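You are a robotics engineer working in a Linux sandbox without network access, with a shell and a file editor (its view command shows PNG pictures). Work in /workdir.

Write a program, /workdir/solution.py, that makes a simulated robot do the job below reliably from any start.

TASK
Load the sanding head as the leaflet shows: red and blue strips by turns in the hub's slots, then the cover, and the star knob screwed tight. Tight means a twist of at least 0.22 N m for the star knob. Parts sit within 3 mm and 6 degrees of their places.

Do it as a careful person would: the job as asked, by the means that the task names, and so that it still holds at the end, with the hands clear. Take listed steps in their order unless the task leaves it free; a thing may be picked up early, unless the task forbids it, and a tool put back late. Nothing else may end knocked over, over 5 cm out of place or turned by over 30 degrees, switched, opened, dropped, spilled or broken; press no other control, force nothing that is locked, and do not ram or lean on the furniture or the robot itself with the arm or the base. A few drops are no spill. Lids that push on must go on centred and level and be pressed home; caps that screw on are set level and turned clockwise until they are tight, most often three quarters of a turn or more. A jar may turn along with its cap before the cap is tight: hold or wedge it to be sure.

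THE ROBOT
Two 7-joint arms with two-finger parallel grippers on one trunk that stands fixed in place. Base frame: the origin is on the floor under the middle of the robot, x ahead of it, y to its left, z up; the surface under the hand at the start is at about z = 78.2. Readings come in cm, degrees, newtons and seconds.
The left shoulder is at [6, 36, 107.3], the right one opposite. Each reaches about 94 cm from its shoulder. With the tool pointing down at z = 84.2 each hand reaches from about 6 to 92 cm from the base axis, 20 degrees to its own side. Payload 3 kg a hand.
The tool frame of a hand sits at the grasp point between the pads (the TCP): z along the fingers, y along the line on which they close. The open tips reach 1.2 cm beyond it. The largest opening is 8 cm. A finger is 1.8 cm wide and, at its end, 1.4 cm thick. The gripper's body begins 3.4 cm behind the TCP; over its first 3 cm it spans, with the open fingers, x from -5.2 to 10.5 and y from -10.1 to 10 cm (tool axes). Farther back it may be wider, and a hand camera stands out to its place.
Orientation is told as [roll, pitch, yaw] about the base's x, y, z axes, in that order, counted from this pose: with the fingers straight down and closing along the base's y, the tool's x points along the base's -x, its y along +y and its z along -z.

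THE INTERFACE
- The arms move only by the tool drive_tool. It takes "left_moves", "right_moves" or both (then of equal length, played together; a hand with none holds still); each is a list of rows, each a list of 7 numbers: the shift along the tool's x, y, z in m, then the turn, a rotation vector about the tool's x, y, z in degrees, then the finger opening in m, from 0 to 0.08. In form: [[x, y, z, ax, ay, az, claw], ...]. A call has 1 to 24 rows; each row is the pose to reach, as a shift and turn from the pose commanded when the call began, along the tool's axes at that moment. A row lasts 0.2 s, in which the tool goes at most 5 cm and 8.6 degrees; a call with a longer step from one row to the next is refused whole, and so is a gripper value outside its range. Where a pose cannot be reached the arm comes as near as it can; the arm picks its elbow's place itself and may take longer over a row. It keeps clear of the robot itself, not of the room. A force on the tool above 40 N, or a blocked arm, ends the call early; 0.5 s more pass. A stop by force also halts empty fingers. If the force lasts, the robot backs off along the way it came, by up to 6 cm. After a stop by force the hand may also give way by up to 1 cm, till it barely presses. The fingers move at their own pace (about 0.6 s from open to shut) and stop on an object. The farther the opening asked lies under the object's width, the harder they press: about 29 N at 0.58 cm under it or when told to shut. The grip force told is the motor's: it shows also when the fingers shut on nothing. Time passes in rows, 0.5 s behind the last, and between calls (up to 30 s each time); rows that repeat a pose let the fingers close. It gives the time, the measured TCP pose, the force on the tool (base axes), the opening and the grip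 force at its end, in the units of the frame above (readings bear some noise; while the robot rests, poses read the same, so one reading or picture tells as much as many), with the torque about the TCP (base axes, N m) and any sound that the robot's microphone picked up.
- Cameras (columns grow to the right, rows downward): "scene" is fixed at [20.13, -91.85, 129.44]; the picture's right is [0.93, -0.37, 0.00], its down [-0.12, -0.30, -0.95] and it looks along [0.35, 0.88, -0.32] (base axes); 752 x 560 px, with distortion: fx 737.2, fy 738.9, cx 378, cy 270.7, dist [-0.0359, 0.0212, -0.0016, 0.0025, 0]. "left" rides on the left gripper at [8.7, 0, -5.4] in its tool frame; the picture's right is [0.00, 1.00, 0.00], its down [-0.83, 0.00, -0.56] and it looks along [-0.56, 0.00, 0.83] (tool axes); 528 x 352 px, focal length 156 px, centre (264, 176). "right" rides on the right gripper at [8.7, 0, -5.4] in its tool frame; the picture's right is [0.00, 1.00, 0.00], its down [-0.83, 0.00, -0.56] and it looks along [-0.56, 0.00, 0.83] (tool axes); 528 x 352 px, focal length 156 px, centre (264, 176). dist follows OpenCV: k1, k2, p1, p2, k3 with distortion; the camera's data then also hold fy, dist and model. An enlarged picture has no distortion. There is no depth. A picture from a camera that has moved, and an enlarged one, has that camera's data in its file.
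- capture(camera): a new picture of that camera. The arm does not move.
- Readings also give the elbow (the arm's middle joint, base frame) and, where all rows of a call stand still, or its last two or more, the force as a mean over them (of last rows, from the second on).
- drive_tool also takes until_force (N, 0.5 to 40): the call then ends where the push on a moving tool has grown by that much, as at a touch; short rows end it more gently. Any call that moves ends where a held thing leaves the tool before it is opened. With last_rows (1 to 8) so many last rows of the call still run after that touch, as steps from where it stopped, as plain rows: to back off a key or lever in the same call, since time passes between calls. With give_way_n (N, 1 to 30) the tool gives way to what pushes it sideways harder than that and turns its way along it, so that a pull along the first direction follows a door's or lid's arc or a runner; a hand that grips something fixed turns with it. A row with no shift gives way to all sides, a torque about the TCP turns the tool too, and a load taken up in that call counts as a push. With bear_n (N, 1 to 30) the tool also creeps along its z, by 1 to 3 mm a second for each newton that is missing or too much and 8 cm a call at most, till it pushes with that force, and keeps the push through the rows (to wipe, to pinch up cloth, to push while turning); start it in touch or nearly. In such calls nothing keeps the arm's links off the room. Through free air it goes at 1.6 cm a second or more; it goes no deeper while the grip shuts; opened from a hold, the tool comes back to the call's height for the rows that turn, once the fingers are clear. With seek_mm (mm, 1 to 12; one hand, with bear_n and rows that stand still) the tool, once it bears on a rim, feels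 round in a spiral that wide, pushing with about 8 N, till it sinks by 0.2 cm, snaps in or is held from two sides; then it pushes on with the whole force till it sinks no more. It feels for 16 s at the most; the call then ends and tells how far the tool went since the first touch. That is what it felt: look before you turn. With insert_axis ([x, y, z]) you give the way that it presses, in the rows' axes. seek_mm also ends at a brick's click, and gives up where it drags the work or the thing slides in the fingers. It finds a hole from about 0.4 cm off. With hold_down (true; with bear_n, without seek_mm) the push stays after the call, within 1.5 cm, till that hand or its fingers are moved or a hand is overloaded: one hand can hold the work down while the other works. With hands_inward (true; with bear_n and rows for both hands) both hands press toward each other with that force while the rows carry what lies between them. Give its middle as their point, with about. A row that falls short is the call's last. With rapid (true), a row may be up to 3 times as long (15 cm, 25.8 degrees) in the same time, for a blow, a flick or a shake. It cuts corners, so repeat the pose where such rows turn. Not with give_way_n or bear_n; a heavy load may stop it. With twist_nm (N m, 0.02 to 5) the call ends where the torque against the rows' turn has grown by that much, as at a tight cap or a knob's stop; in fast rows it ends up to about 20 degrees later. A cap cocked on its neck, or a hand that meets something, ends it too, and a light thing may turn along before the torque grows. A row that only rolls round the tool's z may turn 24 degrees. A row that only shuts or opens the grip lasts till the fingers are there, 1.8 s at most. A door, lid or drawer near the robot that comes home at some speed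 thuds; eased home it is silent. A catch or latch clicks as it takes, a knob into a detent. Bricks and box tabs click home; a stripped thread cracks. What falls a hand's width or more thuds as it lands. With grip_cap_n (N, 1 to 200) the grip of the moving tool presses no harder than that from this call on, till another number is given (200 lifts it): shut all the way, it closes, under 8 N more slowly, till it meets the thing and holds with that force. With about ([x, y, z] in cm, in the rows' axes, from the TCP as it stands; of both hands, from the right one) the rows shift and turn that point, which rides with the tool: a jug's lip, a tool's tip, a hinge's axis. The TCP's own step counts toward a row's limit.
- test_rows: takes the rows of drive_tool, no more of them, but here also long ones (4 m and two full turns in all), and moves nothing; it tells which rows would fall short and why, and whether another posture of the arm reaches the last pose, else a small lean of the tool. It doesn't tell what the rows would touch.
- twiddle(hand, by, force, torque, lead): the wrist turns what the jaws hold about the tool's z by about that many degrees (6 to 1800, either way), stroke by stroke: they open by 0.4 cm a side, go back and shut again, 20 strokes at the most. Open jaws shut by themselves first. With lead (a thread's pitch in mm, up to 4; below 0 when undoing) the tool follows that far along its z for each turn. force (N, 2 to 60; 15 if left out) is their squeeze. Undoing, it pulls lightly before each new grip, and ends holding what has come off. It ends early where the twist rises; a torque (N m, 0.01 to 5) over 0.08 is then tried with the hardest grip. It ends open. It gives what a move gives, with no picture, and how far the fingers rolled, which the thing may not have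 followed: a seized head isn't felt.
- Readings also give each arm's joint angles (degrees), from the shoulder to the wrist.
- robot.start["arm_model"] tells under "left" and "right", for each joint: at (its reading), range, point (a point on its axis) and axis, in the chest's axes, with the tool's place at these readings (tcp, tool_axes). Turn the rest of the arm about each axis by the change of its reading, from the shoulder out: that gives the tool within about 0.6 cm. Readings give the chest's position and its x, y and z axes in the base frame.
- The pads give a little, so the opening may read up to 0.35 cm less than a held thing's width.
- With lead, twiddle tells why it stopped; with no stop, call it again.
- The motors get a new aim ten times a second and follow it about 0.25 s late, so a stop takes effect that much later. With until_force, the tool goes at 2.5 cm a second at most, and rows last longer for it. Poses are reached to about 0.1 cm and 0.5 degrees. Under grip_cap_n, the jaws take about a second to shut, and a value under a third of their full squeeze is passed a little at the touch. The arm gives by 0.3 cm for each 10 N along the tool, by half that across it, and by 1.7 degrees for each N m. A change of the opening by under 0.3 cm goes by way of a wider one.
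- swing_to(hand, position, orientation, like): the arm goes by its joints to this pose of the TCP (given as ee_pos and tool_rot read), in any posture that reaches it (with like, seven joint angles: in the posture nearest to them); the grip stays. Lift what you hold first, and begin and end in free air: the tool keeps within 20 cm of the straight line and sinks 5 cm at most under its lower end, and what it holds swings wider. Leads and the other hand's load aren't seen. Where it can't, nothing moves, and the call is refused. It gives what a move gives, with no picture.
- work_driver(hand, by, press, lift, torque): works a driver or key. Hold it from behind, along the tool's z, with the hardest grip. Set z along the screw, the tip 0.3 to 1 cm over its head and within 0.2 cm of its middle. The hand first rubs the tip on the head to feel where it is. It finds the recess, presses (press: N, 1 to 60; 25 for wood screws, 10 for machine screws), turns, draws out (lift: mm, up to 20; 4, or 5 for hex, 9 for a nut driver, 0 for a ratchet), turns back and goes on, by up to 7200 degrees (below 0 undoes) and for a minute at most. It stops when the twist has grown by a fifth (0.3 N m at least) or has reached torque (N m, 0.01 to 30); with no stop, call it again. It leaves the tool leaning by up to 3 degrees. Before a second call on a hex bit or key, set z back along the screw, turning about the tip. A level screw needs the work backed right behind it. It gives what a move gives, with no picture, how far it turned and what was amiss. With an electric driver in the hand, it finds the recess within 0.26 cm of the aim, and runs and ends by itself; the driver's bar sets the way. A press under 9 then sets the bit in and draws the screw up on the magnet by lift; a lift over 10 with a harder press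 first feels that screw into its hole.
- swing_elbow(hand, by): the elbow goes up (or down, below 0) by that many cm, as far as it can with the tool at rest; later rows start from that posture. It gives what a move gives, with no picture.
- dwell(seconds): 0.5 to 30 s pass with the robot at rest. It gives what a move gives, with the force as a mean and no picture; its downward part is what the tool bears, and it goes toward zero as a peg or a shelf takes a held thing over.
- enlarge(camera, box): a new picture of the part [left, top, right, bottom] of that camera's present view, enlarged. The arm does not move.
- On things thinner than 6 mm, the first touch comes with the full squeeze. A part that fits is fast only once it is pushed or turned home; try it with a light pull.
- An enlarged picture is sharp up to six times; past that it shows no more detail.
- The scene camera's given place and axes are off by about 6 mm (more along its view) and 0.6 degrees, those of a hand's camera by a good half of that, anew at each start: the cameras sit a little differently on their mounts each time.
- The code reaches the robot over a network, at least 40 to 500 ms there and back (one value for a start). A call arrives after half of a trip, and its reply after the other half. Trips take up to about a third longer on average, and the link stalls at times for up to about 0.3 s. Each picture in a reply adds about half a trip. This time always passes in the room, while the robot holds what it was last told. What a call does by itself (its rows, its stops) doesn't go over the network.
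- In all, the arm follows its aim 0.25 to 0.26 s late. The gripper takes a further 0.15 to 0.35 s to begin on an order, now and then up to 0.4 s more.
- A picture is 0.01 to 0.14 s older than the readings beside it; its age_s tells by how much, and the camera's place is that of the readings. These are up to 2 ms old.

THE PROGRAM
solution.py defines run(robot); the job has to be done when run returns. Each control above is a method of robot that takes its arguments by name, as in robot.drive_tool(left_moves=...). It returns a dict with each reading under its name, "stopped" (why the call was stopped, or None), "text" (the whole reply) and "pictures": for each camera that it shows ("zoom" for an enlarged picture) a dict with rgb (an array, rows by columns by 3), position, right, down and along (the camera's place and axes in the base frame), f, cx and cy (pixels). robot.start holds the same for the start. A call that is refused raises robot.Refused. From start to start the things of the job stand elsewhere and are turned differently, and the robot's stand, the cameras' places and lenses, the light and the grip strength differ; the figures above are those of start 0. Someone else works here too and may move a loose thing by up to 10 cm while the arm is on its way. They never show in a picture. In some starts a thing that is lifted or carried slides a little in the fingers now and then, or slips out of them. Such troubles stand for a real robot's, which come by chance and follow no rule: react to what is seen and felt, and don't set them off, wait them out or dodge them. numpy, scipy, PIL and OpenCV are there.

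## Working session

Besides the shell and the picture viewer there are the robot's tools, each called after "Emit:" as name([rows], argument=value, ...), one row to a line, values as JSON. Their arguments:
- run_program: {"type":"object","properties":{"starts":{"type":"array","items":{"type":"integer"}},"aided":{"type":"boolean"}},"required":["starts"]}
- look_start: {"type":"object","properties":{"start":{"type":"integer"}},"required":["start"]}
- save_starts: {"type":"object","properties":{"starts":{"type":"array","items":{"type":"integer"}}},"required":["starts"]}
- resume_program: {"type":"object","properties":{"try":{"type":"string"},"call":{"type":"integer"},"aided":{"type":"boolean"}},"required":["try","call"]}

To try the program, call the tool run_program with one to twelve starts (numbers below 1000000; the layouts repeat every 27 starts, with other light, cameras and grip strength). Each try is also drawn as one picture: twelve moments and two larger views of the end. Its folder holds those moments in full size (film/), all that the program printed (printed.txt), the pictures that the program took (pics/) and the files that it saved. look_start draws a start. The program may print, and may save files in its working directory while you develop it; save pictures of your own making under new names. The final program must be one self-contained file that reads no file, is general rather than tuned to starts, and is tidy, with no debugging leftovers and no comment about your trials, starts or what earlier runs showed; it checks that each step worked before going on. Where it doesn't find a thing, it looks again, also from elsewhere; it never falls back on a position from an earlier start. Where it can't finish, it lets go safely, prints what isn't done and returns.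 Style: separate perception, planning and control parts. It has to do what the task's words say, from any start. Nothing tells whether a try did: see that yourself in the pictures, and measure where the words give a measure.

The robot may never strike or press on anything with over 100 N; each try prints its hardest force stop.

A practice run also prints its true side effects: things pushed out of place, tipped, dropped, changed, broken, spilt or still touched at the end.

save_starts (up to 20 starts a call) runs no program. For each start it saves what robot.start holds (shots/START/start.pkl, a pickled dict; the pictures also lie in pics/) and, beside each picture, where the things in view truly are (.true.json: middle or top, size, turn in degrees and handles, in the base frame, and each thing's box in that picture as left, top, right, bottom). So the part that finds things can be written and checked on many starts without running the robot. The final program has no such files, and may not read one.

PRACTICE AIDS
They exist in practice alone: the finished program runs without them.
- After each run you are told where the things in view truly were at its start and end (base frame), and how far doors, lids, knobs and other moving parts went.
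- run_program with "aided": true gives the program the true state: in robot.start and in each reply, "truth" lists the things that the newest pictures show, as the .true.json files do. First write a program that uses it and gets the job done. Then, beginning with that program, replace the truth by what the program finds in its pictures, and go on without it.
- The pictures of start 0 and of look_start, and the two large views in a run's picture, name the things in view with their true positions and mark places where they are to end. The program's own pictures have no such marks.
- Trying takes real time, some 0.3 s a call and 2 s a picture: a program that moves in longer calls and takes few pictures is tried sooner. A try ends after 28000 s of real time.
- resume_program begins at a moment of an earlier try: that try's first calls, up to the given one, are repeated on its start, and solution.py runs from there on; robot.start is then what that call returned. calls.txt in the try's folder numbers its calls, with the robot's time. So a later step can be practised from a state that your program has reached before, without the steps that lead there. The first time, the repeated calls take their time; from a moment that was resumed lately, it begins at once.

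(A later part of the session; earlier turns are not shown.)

View /workdir/m.png

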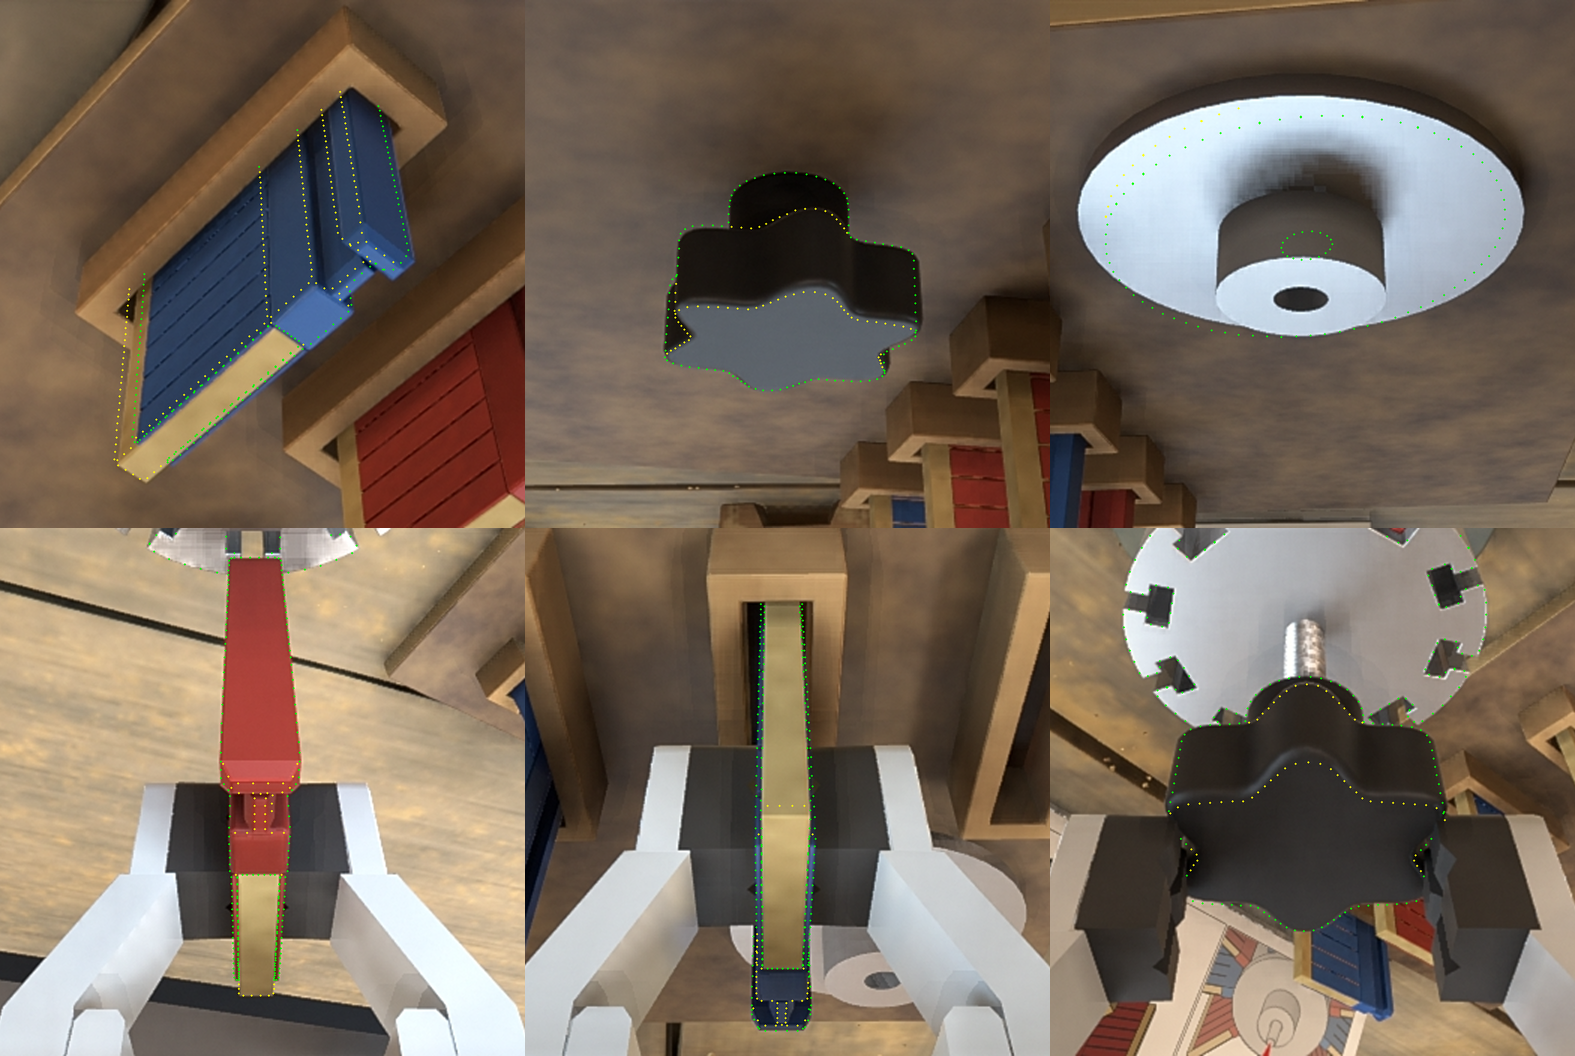

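```bash
cd /workdir; ls; cat build.sh; cat src/a_models.py
```

```text
build.sh
cal0.py
cal1.py
cal2.py
col0.py
dev.py
fit0.py
fix14.pkl
fix17.pkl
fix2.pkl
fix2b.pkl
fix3.pkl
lib0.py
m.png
m2.png
m3.png
mont.py
pics
runs
shots
sol.py
solution.py
src
st0.py
start0
summ.py
t1.py
t2.py
truth.py
#!/bin/bash
cd /workdir; cat src/[a-e]_*.py > sol.py; cp sol.py solution.py; for f in "$@"; do cat $f >> solution.py; done
"""Load the sanding head: five red strips, five blue strips, the cover, the star knob.

The file has five parts: models, perception, planning, control and the job.
Lengths are in cm, angles in degrees, poses are 4 x 4 matrices in the base frame.
"""
import itertools
import math
from collections import namedtuple
from functools import cached_property

import cv2
import numpy as np
from numpy.linalg import inv, norm
from scipy import ndimage
from scipy.optimize import least_squares, linear_sum_assignment
from scipy.spatial import ConvexHull
from scipy.spatial.transform import Rotation

# =============================================================================
# Models: geometry helpers and the shapes of the parts and of the gripper
# =============================================================================

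X, Y, Z = np.eye(3)

BENCH_Z = 78.2
HUB_TOP_Z = BENCH_Z + 8.6
POCKET_Z = BENCH_Z + 3.35    # middle of a strip that stands in its pocket
POCKET_DEPTH = 1.4
POCKET_PITCH = 4.6
SLOTS = 10
SLOT_DEPTH = 5.0
SEAT_RADIUS = 5.32           # from the hub's axis to the middle of a seated strip
STUD_HEIGHT = 2.7
STRIP_HEIGHT = 4.9
COVER_HEIGHT = 1.6
KNOB_HEIGHT = 2.6

NOTHING, RED, BLUE, BLACK, METAL, PLAIN = range(6)   # how a surface looks


def unit(v):
    return v / (norm(v, axis=-1, keepdims=True) + 1e-12)


def dot(a, b):
    return (a * b).sum(-1)


def frame(position=(0, 0, 0), rotation=np.eye(3)):
    pose = np.eye(4)
    pose[:3, :3], pose[:3, 3] = rotation, position
    return pose


def turn(axis, degrees=1.0):
    return frame(rotation=Rotation.from_rotvec(np.multiply(axis, degrees), degrees=True).as_matrix())


def nudge(change):
    """The pose given by a shift and a rotation vector."""
    return frame(change[:3]) @ turn(change[3:])


def rotation_vector(pose):
    return Rotation.from_matrix(pose[:3, :3]).as_rotvec(degrees=True)


def raised(pose, height):
    return frame(height * Z) @ pose


def apply(pose, points):
    return np.asarray(points) @ pose[:3, :3].T + pose[:3, 3]


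def heading(vector):
    return math.degrees(math.atan2(vector[1], vector[0]))


def wrapped(degrees, period=360.0):
    return (degrees + period / 2) % period - period / 2


def polar(radius, degrees):
    angle = np.radians(degrees)
    return radius * np.stack([np.cos(angle), np.sin(angle)], -1)


def lattice(*axes):
    return np.stack(np.meshgrid(*axes, indexing="ij"), -1).reshape(-1, len(axes)).astype(float)


def both(half):
    return -half, half


def prism(outline, low, high):
    return np.array([[x, y, z] for x, y in outline for z in (low, high)])


def cylinder(radius, low, high, sides=36):
    return prism(polar(radius, np.arange(sides) * 360 / sides), low, high)


Edges = namedtuple("Edges", "points tangents normal_a normal_b")


class Shape:
    """A union of convex pieces, each given as (corners, look).

    The edges of `traced` pieces are sought in pictures; `bulk` pieces only take up room.
    """

    def __init__(self, traced, bulk=(), spacing=0.15):
        pieces = list(traced) + list(bulk)
        self.hulls = [ConvexHull(corners) for corners, _ in pieces]
        self.looks = np.array([look for _, look in pieces])
        faces = [np.unique(hull.equations.round(5), axis=0) for hull in self.hulls]
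        self.planes = np.concatenate(faces)
        self.starts = np.cumsum([0] + [len(f) for f in faces[:-1]])
        self.corners = np.concatenate([corners for corners, _ in pieces])
        self.radius = norm(self.corners, axis=1).max()
        samples = [self._edge_samples(k, spacing) for k in range(len(traced))]
        self.edges = Edges(*np.concatenate(samples).transpose(1, 0, 2)) if samples else None

    def _edge_samples(self, piece, spacing):
        hull, rows = self.hulls[piece], []
        for i, neighbours in enumerate(hull.neighbors):
            for k, j in enumerate(neighbours):
                a, b = hull.points[np.delete(hull.simplices[i], k)]
                normal_a, normal_b = hull.equations[[i, j], :3]
                if i < j and normal_a @ normal_b < 0.9999 and norm(b - a) > 0.05:
                    count = max(1, round(norm(b - a) / spacing))
                    rows += [[a + (b - a) * (n + 0.5) / count, unit(b - a), normal_a, normal_b]
                             for n in range(count)]
        rows = np.array(rows)
        outside = np.maximum.reduceat(rows[:, 0] @ self.planes[:, :3].T + self.planes[:, 3], self.starts, 1)
        alike = (self.looks == self.looks[piece]) & (np.arange(len(self.looks)) != piece)
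        return rows[(outside[:, alike] > 0.001).all(1)]

    def cast(self, origin, rays):
        """For unit rays from one origin: the distance to the first hit, and its look."""
        slope = (rays @ self.planes[:, :3].T).astype(np.float32)
        slope[slope == 0] = 1e-9
        reach = -(self.planes[:, :3] @ origin + self.planes[:, 3]).astype(np.float32) / slope
        enter = np.maximum.reduceat(np.where(slope < 0, reach, 0), self.starts, 1)
        leave = np.minimum.reduceat(np.where(slope > 0, reach, np.inf), self.starts, 1)
        enter[enter >= leave] = np.inf
        distance = enter.min(1)
        return distance, np.where(np.isfinite(distance), self.looks[enter.argmin(1)], NOTHING)

    def skin(self, spacing):
        """Points spread over the surface, the corners among them."""
        points = []
        for hull in self.hulls:
            for a, b, c in hull.points[hull.simplices]:
                steps = np.linspace(0, 1, 2 + int(3 * max(norm(b - a), norm(c - a)) / spacing))
                shares = lattice(steps, steps)
                points.append(a + shares[shares.sum(1) <= 1.001] @ np.array([b - a, c - a]))
        points = np.concatenate(points)
        kept = np.unique(np.round(points / spacing), axis=0, return_index=True)[1]
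        return np.concatenate([self.corners, points[kept]])


class Thing:
    """A shape at a pose, with the look by which it is told from its background."""

    def __init__(self, shape, pose, look=PLAIN):
        self.shape, self.pose, self.look = shape, pose, look

    @property
    def position(self):
        return self.pose[:3, 3]

    @property
    def corners(self):
        return apply(self.pose, self.shape.corners)

    def at(self, pose):
        return Thing(self.shape, pose, self.look)


def first_hit(things, origin, rays):
    """Distance and look of the first surface that each unit ray meets."""
    distance, look = np.full(len(rays), np.inf), np.full(len(rays), NOTHING)
    for thing in things:
        offset = thing.position - origin
        near = np.flatnonzero(offset @ offset - (rays @ offset) ** 2 < thing.shape.radius ** 2)
        if len(near):
            rotation = thing.pose[:3, :3]
            found, looks = thing.shape.cast(-offset @ rotation, rays[near] @ rotation)
            closer = found < distance[near]
            distance[near[closer]], look[near[closer]] = found[closer], looks[closer]
    return distance, look


def strip_shape(colour):
    """Origin in the middle, x from the T-foot to the outer edge, z along the foot."""
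    foot = [lattice((-2.6, -2.2), both(0.44), both(2.2)), lattice((-2.48, -2.32), both(0.32), both(2.45))]
    neck = [lattice((-2.3, -1.6), both(0.15), both(2.2)), lattice((-2.3, -1.6), both(0.06), both(2.45))]
    spine = lattice((-1.6, -0.74), both(0.355), both(2.45))
    flaps = [lattice((-0.74, 2.1), (0.27 * side, 0.34 * side), both(2.44)) for side in (-1, 1)]
    core = lattice((-0.74, 2.6), both(0.27), both(2.45))
    painted = [np.concatenate(foot), np.concatenate(neck), spine] + flaps
    return Shape([(piece, colour) for piece in painted] + [(core, PLAIN)])


def hub_shape():
    """Origin in the middle of the top face, x through a slot."""
    back, shoulder, neck = (2.675, 0.485), (3.145, 0.485), (3.145, 0.215)
    web = [back, shoulder, polar(3.14, 18), polar(2.6, 18)]
    lip = [neck, shoulder, polar(3.14, 18), *polar(3.6, np.linspace(3.42, 18, 4))]
    spins = [turn(Z, 360 / SLOTS * k) @ np.diag([1, side, 1, 1]) for k in range(SLOTS) for side in (-1, 1)]
    face = [apply(spin, prism(outline, -0.004, 0)) for spin in spins for outline in (web, lip)]
    face.append(np.concatenate([apply(spin, prism([back], -0.004, 0)) for spin in spins]))
    bulk = [cylinder(3.58, -SLOT_DEPTH, -0.01), cylinder(3.9, -7.0, -SLOT_DEPTH, 18),
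            cylinder(6.0, -8.6, -7.0, 24), cylinder(0.42, 0, STUD_HEIGHT, 12)]
    return Shape([(piece, METAL) for piece in face], [(piece, PLAIN) for piece in bulk], spacing=0.25)


def cover_shape():
    """Origin in the middle, z toward the boss. Its rims mirror the bench and so look plain."""
    faces = [cylinder(3.41, -0.452, -0.448), cylinder(1.39, 0.798, 0.802), cylinder(3.41, -0.802, -0.798)]
    hole = cylinder(0.45, -0.806, 0.806, 18)
    bulk = [cylinder(3.41, -0.8, -0.45), cylinder(1.39, -0.45, 0.8)]
    return Shape([(face, METAL) for face in faces] + [(hole, PLAIN)], [(piece, PLAIN) for piece in bulk], 0.3)


def knob_shape():
    """Origin in the middle, z toward the star, x through the tip of a lobe."""
    lobe = np.concatenate([polar(0.38, np.linspace(-60, 60, 6)) + (1.68, 0), polar(1.49, np.array([-30, 30]))])
    bar = prism(np.concatenate([lobe, -lobe]), -0.05, 1.28)
    pieces = [apply(turn(Z, angle), bar) for angle in (0, 60, 120)] + [cylinder(1.0, -1.3, 0, 18)]
    return Shape([(piece, BLACK) for piece in pieces])


def board_shape(side):
    """Origin and axes of the strip in the middle pocket; the plate extends along side * x."""
    floor = -STRIP_HEIGHT / 2
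    rise = (floor, floor + POCKET_DEPTH)
    walls = [lattice(both(3.3), (0.55 * s, 1.03 * s), rise) for s in (-1, 1)]
    walls += [lattice((2.8 * s, 3.3 * s), both(1.03), rise) for s in (-1, 1)]
    pockets = [wall + k * POCKET_PITCH * Y for k in range(-2, 3) for wall in walls]
    plate = lattice((-6.0 * side, 15.0 * side), both(12.0), (BENCH_Z - POCKET_Z, floor))
    return Shape([], [(piece, PLAIN) for piece in pockets + [plate]])


def finger_shape():
    """In the tool's axes, with the pad's face at y = 0."""
    tip = lattice(both(0.88), (0, 1.42), (-0.6, 1.17))
    link = np.concatenate([lattice(both(0.9), (0.8, 1.42), [-0.6]), lattice(both(1.05), (1.7, 2.5), [-2.35])])
    root = lattice(both(1.05), (1.15, 2.5), (-3.4, -2.35))
    return Shape([], [(piece, PLAIN) for piece in (tip, link, root)])


def hand_shapes():
    """The gripper's body, and the body with its box, camera and wrist."""
    body = np.concatenate([lattice(both(1.9), both(10.1), [-3.4]), lattice(both(2.9), both(10.3), [-10])])
    box = lattice((-5.2, -2.5), both(1.8), (-8.4, -4.7))
    camera = np.array([[x, y, z] for y in both(1.4)
                       for x, z in ((9.4, -5.1), (10.6, -7.2), (8.6, -8.6), (7.2, -6.4), (2.8, -9.4))])
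    wrist = [cylinder(4.6, -11.0, -10.0, 12), cylinder(8.8, -13.0, -11.0, 12)]
    return Shape([], [(body, PLAIN)]), Shape([], [(piece, PLAIN) for piece in [body, box, camera] + wrist])


SHAPES = {RED: strip_shape(RED), BLUE: strip_shape(BLUE), METAL: cover_shape(), BLACK: knob_shape()}
NAMES = {RED: "red strip", BLUE: "blue strip", METAL: "cover", BLACK: "star knob"}
HUB = hub_shape()
BOARDS = {side: board_shape(side) for side in (-1, 1)}
FINGER = finger_shape()
PALM, HAND = hand_shapes()


def part(look, pose):
    return Thing(SHAPES[look], pose, look)


def finger_poses(opening):
    return [turn(Z, angle) @ frame(opening / 2 * Y) for angle in (0, 180)]


def gripper_things(tool, opening):
    return [Thing(PALM, tool)] + [Thing(FINGER, tool @ pose) for pose in finger_poses(opening)]


def slot_seat(slot):
    """The pose of a seated strip in the hub's frame."""
    return turn(Z, 360 / SLOTS * slot) @ frame((SEAT_RADIUS, 0, STRIP_HEIGHT / 2 - SLOT_DEPTH))


COVER_SEAT = frame(COVER_HEIGHT / 2 * Z)
KNOB_SEAT = frame((COVER_HEIGHT + KNOB_HEIGHT / 2) * Z)
KNOB_ON_STUD = frame((STUD_HEIGHT + KNOB_HEIGHT / 2 - 0.2) * Z)
```

```bash
cd /workdir; cat src/b_perception.py
```

```text
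# =============================================================================
# Perception: from pictures to poses; nothing here moves the robot
# =============================================================================

Matches = namedtuple("Matches", "points pixels normals found outline offsets")
Fit = namedtuple("Fit", "outline edges area")

FREE = (1.0, 1.0, 1.0, 15, 15, 15)          # how far a pose may be off: cm along and degrees about x, y, z
UPRIGHT = (1.0, 1.0, 0.03, 0.2, 0.2, 15)


def camera_pose(picture):
    left, _, right = np.linalg.svd(np.column_stack([picture[k] for k in ("right", "down", "along")]))
    return frame(picture["position"], left @ right)


class View:
    """A picture with its camera's pose and the gripper that stands in it."""

    def __init__(self, picture, mount_error=np.eye(4), gripper=()):
        self.rgb = picture["rgb"]
        self.pose = camera_pose(picture) @ mount_error
        self.focal = picture["f"]
        self.centre = np.array([picture["cx"], picture["cy"]]) - 0.5
        self.size = np.array(self.rgb.shape[1::-1])
        self.gripper = list(gripper)

    @property
    def eye(self):
        return self.pose[:3, 3]

    @property
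    def matrix(self):
        """Takes a direction in the base frame to homogeneous pixels."""
        lens = np.array([[self.focal, 0, self.centre[0]], [0, self.focal, self.centre[1]], [0, 0, 1]])
        return lens @ self.pose[:3, :3].T

    def project(self, points):
        local = (points - self.eye) @ self.pose[:3, :3]
        return self.centre + self.focal * local[..., :2] / np.maximum(local[..., 2:], 1e-3)

    def rays(self, pixels):
        return unit(np.column_stack([(pixels - self.centre) / self.focal, np.ones(len(pixels))]) @ self.pose[:3, :3].T)

    def holds(self, pixels, margin=3):
        return ((pixels > margin) & (pixels < self.size - 1 - margin)).all(-1)

    def pixels_per_cm(self, point):
        return self.focal / max(3.0, (point - self.eye) @ self.pose[:3, 2])

    @cached_property
    def lab(self):
        return cv2.GaussianBlur(cv2.cvtColor(self.rgb.astype(np.float32) / 255, cv2.COLOR_RGB2Lab), (0, 0), 0.8)

    @cached_property
    def tones(self):
        """Redness, coolness and lightness as log ratios, counted from those of the bench's wood."""
        red, green, blue = cv2.split(np.log(cv2.GaussianBlur(self.rgb.astype(np.float32), (0, 0), 0.6) + 8))
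        tones = np.stack([red - green, blue - red, green])
        wood = (tones[0] < 0.4) & (tones[1] < -0.27) & (tones[1] > -0.8)
        usual = np.median(tones[:, wood], 1) if wood.mean() > 0.03 else np.array([0.17, -0.44, 4.8])
        return tones - usual.astype(np.float32)[:, None, None]

    def contrast(self, look):
        """A picture that is higher on surfaces of this look than beside them."""
        redness, coolness, lightness = self.tones
        return {RED: redness, BLUE: coolness, BLACK: -lightness - redness,
                METAL: lightness + redness + coolness}[look]

    def evidence(self, look):
        """From -1 (not this look) to 1 (this look), for each pixel."""
        redness, coolness, lightness = self.tones
        red = redness - 0.4
        blue = np.minimum(coolness - 0.78, coolness - 0.62 - 0.7 * lightness)
        grey = coolness - 0.25
        unpainted = -np.maximum(red, blue)
        margin = {RED: red, BLUE: blue,
                  BLACK: np.minimum(np.maximum(np.minimum(grey, 0.3 - lightness), -0.9 - lightness), unpainted),
                  METAL: np.minimum(np.minimum(grey, lightness + 0.2), unpainted)}[look]
        return np.clip(margin / 0.1, -1, 1)


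def sample(image, pixels, mode=cv2.INTER_LINEAR):
    """The picture's values at a two-dimensional array of pixels; zero outside it."""
    return cv2.remap(image, np.clip(pixels, -9, 9000).astype(np.float32), None, mode)


# ---- Fitting a model to the edges in pictures -------------------------------

def visible_edges(thing, view, others):
    """Edge points in sight, with their pixels, normals and the side on which the thing's look lies."""
    edges = thing.shape.edges
    sight = edges.points - apply(inv(thing.pose), view.eye)
    front_a, front_b = dot(sight, edges.normal_a) < 0, dot(sight, edges.normal_b) < 0
    sharp = dot(edges.normal_a, edges.normal_b) < 0.8
    shown = np.where(sharp, front_a | front_b, front_a ^ front_b)
    shown &= np.abs(dot(unit(sight), edges.tangents)) < 0.98
    points = apply(thing.pose, edges.points)
    pixels = view.project(points)
    shown &= view.holds(pixels)
    scene = [thing] + list(others) + view.gripper
    depth, _ = first_hit(scene, view.eye, view.rays(pixels[shown]))
    shown[shown] = depth > norm(sight[shown], axis=1) - 0.05
    points, pixels = points[shown], pixels[shown]
    along = unit(view.project(points + 0.01 * edges.tangents[shown] @ thing.pose[:3, :3].T) - pixels)
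    normals = np.column_stack([along[:, 1], -along[:, 0]])
    ahead, behind = (first_hit(scene, view.eye, view.rays(pixels + step * normals))[1] == thing.look
                     for step in (1.2, -1.2))
    return points, pixels, normals, ahead.astype(int) - behind


def match_edges(thing, view, others, reach):
    """Seek each visible edge point's edge in the picture, up to `reach` cm to either side."""
    points, pixels, normals, side = visible_edges(thing, view, others)
    if len(points) == 0:
        return Matches(points, pixels, normals, side > 0, side > 0, side * 1.0)
    span = max(2.0, reach * view.pixels_per_cm(thing.position))
    steps = np.arange(-math.ceil(span) - 1.5, math.ceil(span) + 1.6, 0.5)
    lines = pixels[:, None] + steps[:, None] * normals[:, None]
    colours = sample(view.lab, lines, cv2.INTER_CUBIC)
    slope = norm(colours[:, 3:-1] - colours[:, 1:-3], axis=2)
    before, peak, after = slope[:, :-2], slope[:, 1:-1], slope[:, 2:]
    contrast = sample(view.contrast(thing.look), lines)
    rise = (contrast[:, 6:] - contrast[:, :-6]) * side[:, None]
    score = np.where(side[:, None] == 0, 1.0, np.clip(rise / 0.4, 0, 1) * (rise > 0.06))
    score = score * np.sqrt(peak) * (peak >= after) * (peak > before) * (peak > 1.0)
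    score *= np.exp(-0.5 * (steps[3:-3] / span) ** 2) * view.holds(lines[:, 3:-3])
    best = np.arange(len(points)), score.argmax(1)
    bend = np.minimum(before[best] - 2 * peak[best] + after[best], -1e-6)
    offsets = steps[3:-3][best[1]] + np.clip(0.25 * (before[best] - after[best]) / bend, -0.5, 0.5)
    return Matches(points, pixels + offsets[:, None] * normals, normals, score[best] > 0, side != 0, offsets)


def refine(thing, views, others, slack=FREE, about=None, reaches=(0.5, 0.4, 0.25, 0.15, 0.07, 0.04)):
    """The thing, moved so that its edges lie on those in the views.

    `slack` says how far it may be off along and about the axes of the frame `about`.
    """
    about = frame(thing.position) if about is None else about
    local, change = inv(about) @ thing.pose, np.zeros(6)
    for reach in reaches:
        rows, misses = [], []
        for view in views:
            match = match_edges(thing, view, others, reach)
            used = match.found & (match.outline | (reach < 0.1))
            points = match.points[used]
            own = apply(inv(about), points)
            moved = np.array([view.project(apply(about @ nudge(0.01 * axis), own)) for axis in np.eye(6)])
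            scale = max(0.7, reach * view.pixels_per_cm(thing.position) / 4)
            rows.append(dot(moved - view.project(points), match.normals[used]).T / 0.01 / scale)
            misses.append(match.offsets[used] / scale)
        rows, misses = np.concatenate(rows), np.concatenate(misses)
        prior, step = 4 / np.square(slack), np.zeros(6)
        for softness in (9, 4, 2, 1, 1):
            weights = 1 / (1 + (misses - rows @ step) ** 2 / softness)
            step = np.linalg.solve(rows.T * weights @ rows + np.diag(prior), rows.T @ (weights * misses) - prior * change)
        change += step
        thing = thing.at(about @ nudge(change) @ local)
    return thing


def assess(thing, views, others):
    """The shares of the thing's outline, of all its edges and of its area that the views bear out."""
    outline, edges, area = [], [], []
    for view in views:
        match = match_edges(thing, view, others, 0.06)
        close = match.found & (np.abs(match.offsets) < max(1.0, 0.04 * view.pixels_per_cm(thing.position)))
        outline += list(close[match.outline])
        edges += list(close)
        corners = view.project(thing.corners)
        pixels = lattice(*np.linspace(corners.min(0), corners.max(0), 24).T)
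        pixels = pixels[view.holds(pixels)]
        depth, look = first_hit([thing], view.eye, view.rays(pixels))
        seen = (look == thing.look) & (depth < first_hit(list(others) + view.gripper, view.eye, view.rays(pixels))[0])
        if seen.any():
            area += list(sample(view.evidence(thing.look), pixels[seen][None])[0] > 0)
    return Fit(*(sum(hits) / max(len(hits), 20) for hits in (outline, edges, area)))


def convincing(fit):
    return fit.outline > 0.7 and fit.area > 0.7


def best_fit(guesses, views, others, slack=FREE, about=None):
    """Refine each guess, and give the one that the views bear out best, with its fit."""
    things = [refine(guess, views, others, slack, about) for guess in guesses]
    return max(((thing, assess(thing, views, others)) for thing in things), key=lambda pair: sum(pair[1]))


# ---- Finding things with no good guess --------------------------------------

def hub_guesses(views, low, high, scale, count):
    """The likeliest poses of the hub within a rectangle, by the pattern of its top face."""
    xs, ys = (np.arange(a - 4.4, b + 4.4, 1 / scale) for a, b in zip(low, high))
    plane = lattice(xs, ys, [HUB_TOP_Z]).reshape(len(xs), len(ys), 3)
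    images = [sample(view.contrast(METAL), view.project(plane)) for view in views]
    half = int(4.4 * scale)
    ticks = np.arange(-half, half + 1) / scale
    in_sight = np.array([view.holds(view.project(plane[half:-half, half:-half])) for view in views])
    yaws, scores = np.arange(-108, -72, 4.0), []
    for yaw in yaws:
        _, look = first_hit([Thing(HUB, turn(Z, yaw))], 300 * Z, unit(lattice(ticks, ticks, [-300])))
        pattern = cv2.GaussianBlur((look == METAL).reshape(len(ticks), -1).astype(np.float32), (0, 0), 1.0)
        likeness = [cv2.matchTemplate(image, pattern, cv2.TM_CCOEFF_NORMED) for image in images]
        scores.append((np.maximum(likeness, 0) ** 3 * in_sight).sum(0))
    best, guesses = np.max(scores, 0), []
    for _ in range(count):
        i, j = np.unravel_index(best.argmax(), best.shape)
        yaw = yaws[np.argmax([score[i, j] for score in scores])]
        guesses.append(Thing(HUB, frame(plane[i + half, j + half]) @ turn(Z, yaw), METAL))
        cv2.circle(best, (int(j), int(i)), half, -1, -1)
    return guesses


def calibrate(sightings):
    """The error of a hand camera's mount and the hub, from (view, hub as it appears there) pairs."""
    data = []
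    for view, hub in sightings:
        match = match_edges(hub, view, [], 0.05)
        data.append((view, apply(inv(hub.pose), match.points[match.found]),
                     match.pixels[match.found], match.normals[match.found], heading(hub.pose[:3, 0])))
    first = sightings[0][1]
    yaw = heading(first.pose[:3, 0])

    def hub_pose(x):
        return frame((x[6], x[7], HUB_TOP_Z)) @ turn(Z, x[8])

    def misses(x):
        out = [x[:6] / 0.3]
        for view, points, pixels, normals, seen_yaw in data:
            slots_on = seen_yaw - yaw - wrapped(seen_yaw - yaw, 360 / SLOTS)
            seeming = view.pose @ inv(nudge(x[:6])) @ inv(view.pose) @ hub_pose(x) @ turn(Z, slots_on)
            out.append(dot(view.project(apply(seeming, points)) - pixels, normals))
        return np.concatenate(out)

    result = least_squares(misses, np.r_[np.zeros(6), first.position[:2], yaw], loss="soft_l1")
    return nudge(result.x[:6]), first.at(hub_pose(result.x)), float(np.median(np.abs(result.fun)))


def unexplained(view, look, others, rays, distance):
    """The evidence along rays; NaN where a known thing hides that distance or has the same look."""
    pixels = view.project(view.eye + rays)
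    depth, looks = first_hit(list(others) + view.gripper, view.eye, rays.reshape(-1, 3))
    known = ((looks == look) | (depth < np.ravel(distance))).reshape(rays.shape[:2])
    return np.where(known | ~view.holds(pixels, 1), np.nan, sample(view.evidence(look), pixels))


def likely_places(look, views, others, clutter, low, high, heights):
    """Points, the best first, at which the views agree on a patch of this look that is nothing known."""
    xs, ys = (np.arange(a, b, 0.5) for a, b in zip(low, high))
    layers = []
    for z in heights:
        points = lattice(xs, ys, [z]).reshape(len(xs), len(ys), 3)
        votes = np.full((len(views), len(xs), len(ys)), -1.0, np.float32)
        hinted = sum(sample(view.evidence(look), view.project(points)) > 0 for view in views) >= 2
        hinted &= clutter.height(points) < BENCH_Z + 5.5
        if hinted.any():
            for vote, view in zip(votes, views):
                sight = points[hinted][:, None] - view.eye
                vote[hinted] = unexplained(view, look, others, unit(sight), norm(sight, axis=2) - 0.3)[:, 0]
        agreed = np.clip(np.nansum(votes, 0) / (np.isfinite(votes).sum(0) + 0.5), 0, 1) ** 2
        layers.append(cv2.GaussianBlur(agreed, (0, 0), 2) - cv2.GaussianBlur(agreed, (0, 0), 7))
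    best = np.max(layers, 0)
    peaks = np.argwhere((best == ndimage.maximum_filter(best, 7)) & (best > 0.06))
    peaks = sorted(peaks, key=lambda cell: -best[tuple(cell)])
    return [np.array([xs[i], ys[j], heights[np.argmax([layer[i, j] for layer in layers])]]) for i, j in peaks]


def pose_guesses(look, views, others, place, attitudes, spread, count, cell=0.25):
    """The poses near a place whose silhouettes agree best with the views, one for each attitude."""
    shape = SHAPES[look]
    shifts = lattice(*(np.arange(-half, half + 0.01, cell) for half in spread))
    inner, border = math.ceil(1.1 * shape.radius / cell), math.ceil(norm(spread) / cell) + 1
    ticks = np.arange(-inner - border, inner + border + 1) * cell
    windows = []
    for view in views:
        sight = place - view.eye
        across = unit(np.cross(view.pose[:3, 1], sight))
        axes = np.array([across, np.cross(unit(sight), across)])
        rays = unit(sight + lattice(ticks, ticks) @ axes).reshape(len(ticks), len(ticks), 3)
        evidence = np.nan_to_num(unexplained(view, look, others, rays, norm(sight) - 1)).astype(np.float32)
        cells = tuple(np.round(shifts @ axes.T / cell).astype(int).T + border)
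        windows.append((sight, rays[border:-border, border:-border].reshape(-1, 3), evidence, cells))
    ranked = []
    for attitude in attitudes:
        rotation, score = attitude[:3, :3], 0
        for sight, rays, evidence, cells in windows:
            pattern = shape.cast(-sight @ rotation, rays @ rotation)[1] == look
            pattern = pattern.reshape(2 * inner + 1, -1).astype(np.float32)
            score = score + cv2.matchTemplate(evidence, pattern, cv2.TM_CCORR)[cells]
        ranked.append((score.max(), part(look, frame(place + shifts[score.argmax()]) @ attitude)))
    return [thing for _, thing in sorted(ranked, key=lambda pair: -pair[0])[:count]]


def directions(step, farthest):
    """Rotations that tip z evenly to all sides, by up to `farthest` degrees."""
    for tilt in np.arange(0, farthest + 1, step):
        count = max(1, round(360 * math.sin(math.radians(tilt)) / step))
        for k in range(count):
            yield turn(Z, 360 * k / count) @ turn(X, tilt)


def all_attitudes(look):
    """The ways in which a part may lie, save those that its symmetry makes alike."""
    if look == METAL:
        return list(directions(12, 180))
    if look == BLACK:
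        return [tip @ turn(Z, spin) for tip in directions(15, 180) for spin in (0, 15, 30, 45)]
    return [tip @ turn(Z, spin) @ turn(X, 90) for tip in directions(15, 90) for spin in range(0, 360, 15)]


def recognise(look, views, others, place):
    """The part near a place in whatever attitude, from close views, with its fit."""
    guesses = pose_guesses(look, views, others, place, all_attitudes(look), (2.1, 2.1, 2.1), 40, cell=0.3)
    attitudes = [frame(rotation=guess.pose[:3, :3]) for guess in guesses]
    guesses = pose_guesses(look, views, others, guesses[0].position, attitudes, (0.9, 0.9, 0.9), 5, cell=0.15)
    thing, fit = best_fit(guesses, views, others)
    if look in (RED, BLUE):     # the painted face is nearly square: try the foot on each of its sides
        middle = frame(-0.25 * X)
        turned = [thing.at(thing.pose @ middle @ turn(Y, angle) @ inv(middle)) for angle in (0, 90, 180, 270)]
        thing, fit = best_fit(turned, views, others)
    return thing, fit


def standing_strips(views, hub, clutter):
    """The strips that stand upright round the hub, as wide views show them."""
    middle, strips = hub.position[:2], []
    attitudes = [turn(Z, yaw) for yaw in range(0, 360, 6)]
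    for colour in (RED, BLUE):
        for place in likely_places(colour, views, [hub], clutter, middle - (22, 34), middle + (22, 34), [POCKET_Z + 1]):
            if all(norm(place[:2] - strip.position[:2]) > 3.2 for strip in strips):
                near = sorted(views, key=lambda view: norm(view.eye - place))[:4]
                guess, = pose_guesses(colour, near, [hub], place - Z, attitudes, (2, 2, 0), 1, cell=0.2)
                strip, fit = best_fit([guess, guess.at(guess.pose @ frame(-0.5 * X) @ turn(Z, 180))],
                                      near, [hub] + strips, UPRIGHT)
                if fit.area > 0.5:
                    strips.append(strip)
    return strips


def boards_under(strips, hub):
    """The parts boards, from the rows in which their strips stand."""
    boards = []
    for strip in strips:
        offsets = apply(inv(strip.pose), [other.position for other in strips])
        row = apply(strip.pose, offsets[(np.abs(offsets[:, 0]) < 3) & (np.abs(offsets[:, 1]) < 2.4 * POCKET_PITCH)])
        if len(row) == 5:
            middle = np.r_[row.mean(0)[:2], POCKET_Z]
            along = np.linalg.svd(row - row.mean(0))[2][0]
            pose = frame(middle) @ turn(Z, heading(along) + 90)
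            boards.append(Thing(BOARDS[1 if pose[:3, 0] @ (middle - hub.position) > 0 else -1], pose))
    return boards


# ---- The heights of everything else on the bench ----------------------------

class Relief:
    """Heights over the bench on a grid."""

    CELL = 0.2
    LOW, HIGH = np.array([20.0, -75.0]), np.array([125.0, 75.0])

    def __init__(self, heights=None):
        cells = np.round((self.HIGH - self.LOW) / self.CELL).astype(int)
        self.heights = np.full(cells, BENCH_Z, np.float32) if heights is None else heights

    def cells(self, points):
        index = ((points[..., :2] - self.LOW) / self.CELL).astype(np.int32)
        return tuple(np.clip(index[..., k], 0, self.heights.shape[k] - 1) for k in (0, 1))

    def height(self, points):
        return self.heights[self.cells(points)]

    def including(self, things):
        heights = self.heights.copy()
        for thing in things:
            rows, columns = (np.arange(index.min(), index.max() + 1) for index in self.cells(thing.corners))
            ground = (lattice(rows, columns, [0]) + 0.5) * self.CELL + np.r_[self.LOW, thing.position[2]]
            sky = thing.position + 1000 * Z
            rays = unit(ground - sky)
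            tops = sky[2] + first_hit([thing], sky, rays)[0] * rays[:, 2]
            patch = np.ix_(rows, columns)
            heights[patch] = np.maximum(heights[patch], tops.reshape(len(rows), -1))
        return Relief(heights)

    def widened(self, margin):
        size = 2 * round(margin / self.CELL) + 1
        return Relief(cv2.dilate(self.heights, cv2.getStructuringElement(cv2.MORPH_ELLIPSE, (size, size))))

    def without(self, things):
        """With the bumps that these things made taken out."""
        tops = Relief().including(things).widened(1.8).heights
        return Relief(np.where((tops > BENCH_Z) & (self.heights < tops + 2.5), np.float32(BENCH_Z), self.heights))


def texture(view):
    """The picture's fine pattern at even contrast, blank where the gripper stands."""
    grey = np.log(view.rgb.astype(np.float32) + 12).mean(2)
    fine = cv2.GaussianBlur(grey, (0, 0), 0.7) - cv2.GaussianBlur(grey, (0, 0), 2.5)
    fine /= np.sqrt(cv2.GaussianBlur(fine * fine, (0, 0), 2.5) + 0.006 ** 2)
    columns, rows = (np.arange(2, size, 4) for size in view.size)
    own = first_hit(view.gripper, view.eye, view.rays(lattice(columns, rows)))[1].reshape(len(columns), -1).T
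    own = cv2.dilate(np.ascontiguousarray(own, np.uint8), np.ones((5, 5), np.uint8))
    return fine * (cv2.resize(own, tuple(view.size), interpolation=cv2.INTER_NEAREST) == NOTHING)


def depth_map(view, pattern, neighbours):
    """Depth for each pixel by a plane sweep against (view, pattern) neighbours; NaN where unsure."""
    back = inv(view.matrix)
    best, depth = np.full(pattern.shape, 1.1, np.float32), np.full(pattern.shape, np.nan, np.float32)
    for nearness in np.linspace(1 / 70, 1 / 11, 130):
        score = 0
        for other, other_pattern in neighbours:
            warp = other.matrix @ (back + nearness * np.outer(view.eye - other.eye, Z))
            seen = cv2.warpPerspective(other_pattern, warp, tuple(view.size),
                                       flags=cv2.INTER_LINEAR | cv2.WARP_INVERSE_MAP)
            score = score + np.maximum(cv2.blur(pattern * seen, (7, 7)), 0.1)
        depth[score > best] = 1 / nearness
        best = np.maximum(best, score)
    return depth


def relief_from(views):
    """What stands on the bench, from the depths on which at least three views agree."""
    patterns = [texture(view) for view in views]
    depths = []
    for view, pattern in zip(views, patterns):
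        by_distance = sorted(zip(views, patterns), key=lambda pair: norm(pair[0].eye - view.eye))
        depths.append(depth_map(view, pattern, by_distance[1:5]))
    cloud = []
    for view, depth in zip(views, depths):
        rows, columns = np.nonzero(np.isfinite(depth))
        rays = np.column_stack([columns, rows, np.ones(len(rows))]) @ inv(view.matrix).T
        points, votes = view.eye + depth[rows, columns, None] * rays, 0
        for other, other_depth in zip(views, depths):
            pixels = other.project(points)
            column, row = np.clip(np.round(pixels), 0, other.size - 1).astype(int).T
            expected = (points - other.eye) @ other.pose[:3, 2]
            votes = votes + (other.holds(pixels, 0) & (np.abs(other_depth[row, column] - expected) < 0.02 * expected))
        cloud.append(points[votes >= 3])
    edges = [np.arange(a, b + 0.01, 0.5) for a, b in zip([*Relief.LOW, BENCH_Z + 1.8], [*Relief.HIGH, BENCH_Z + 30])]
    counts = np.histogramdd(np.concatenate(cloud), edges)[0]
    groups, _ = ndimage.label(counts >= 2, np.ones((3, 3, 3)))
    solid = (groups > 0) & (np.bincount(groups.ravel())[groups] >= 40)     # small specks are false matches
    tops = np.where(solid, edges[2][:-1] + 0.25, BENCH_Z).max(2).astype(np.float32)
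    tops = cv2.medianBlur(cv2.morphologyEx(tops, cv2.MORPH_CLOSE, np.ones((3, 3), np.uint8)), 3)
    return Relief(cv2.resize(tops, Relief().heights.shape[::-1], interpolation=cv2.INTER_NEAREST))
```

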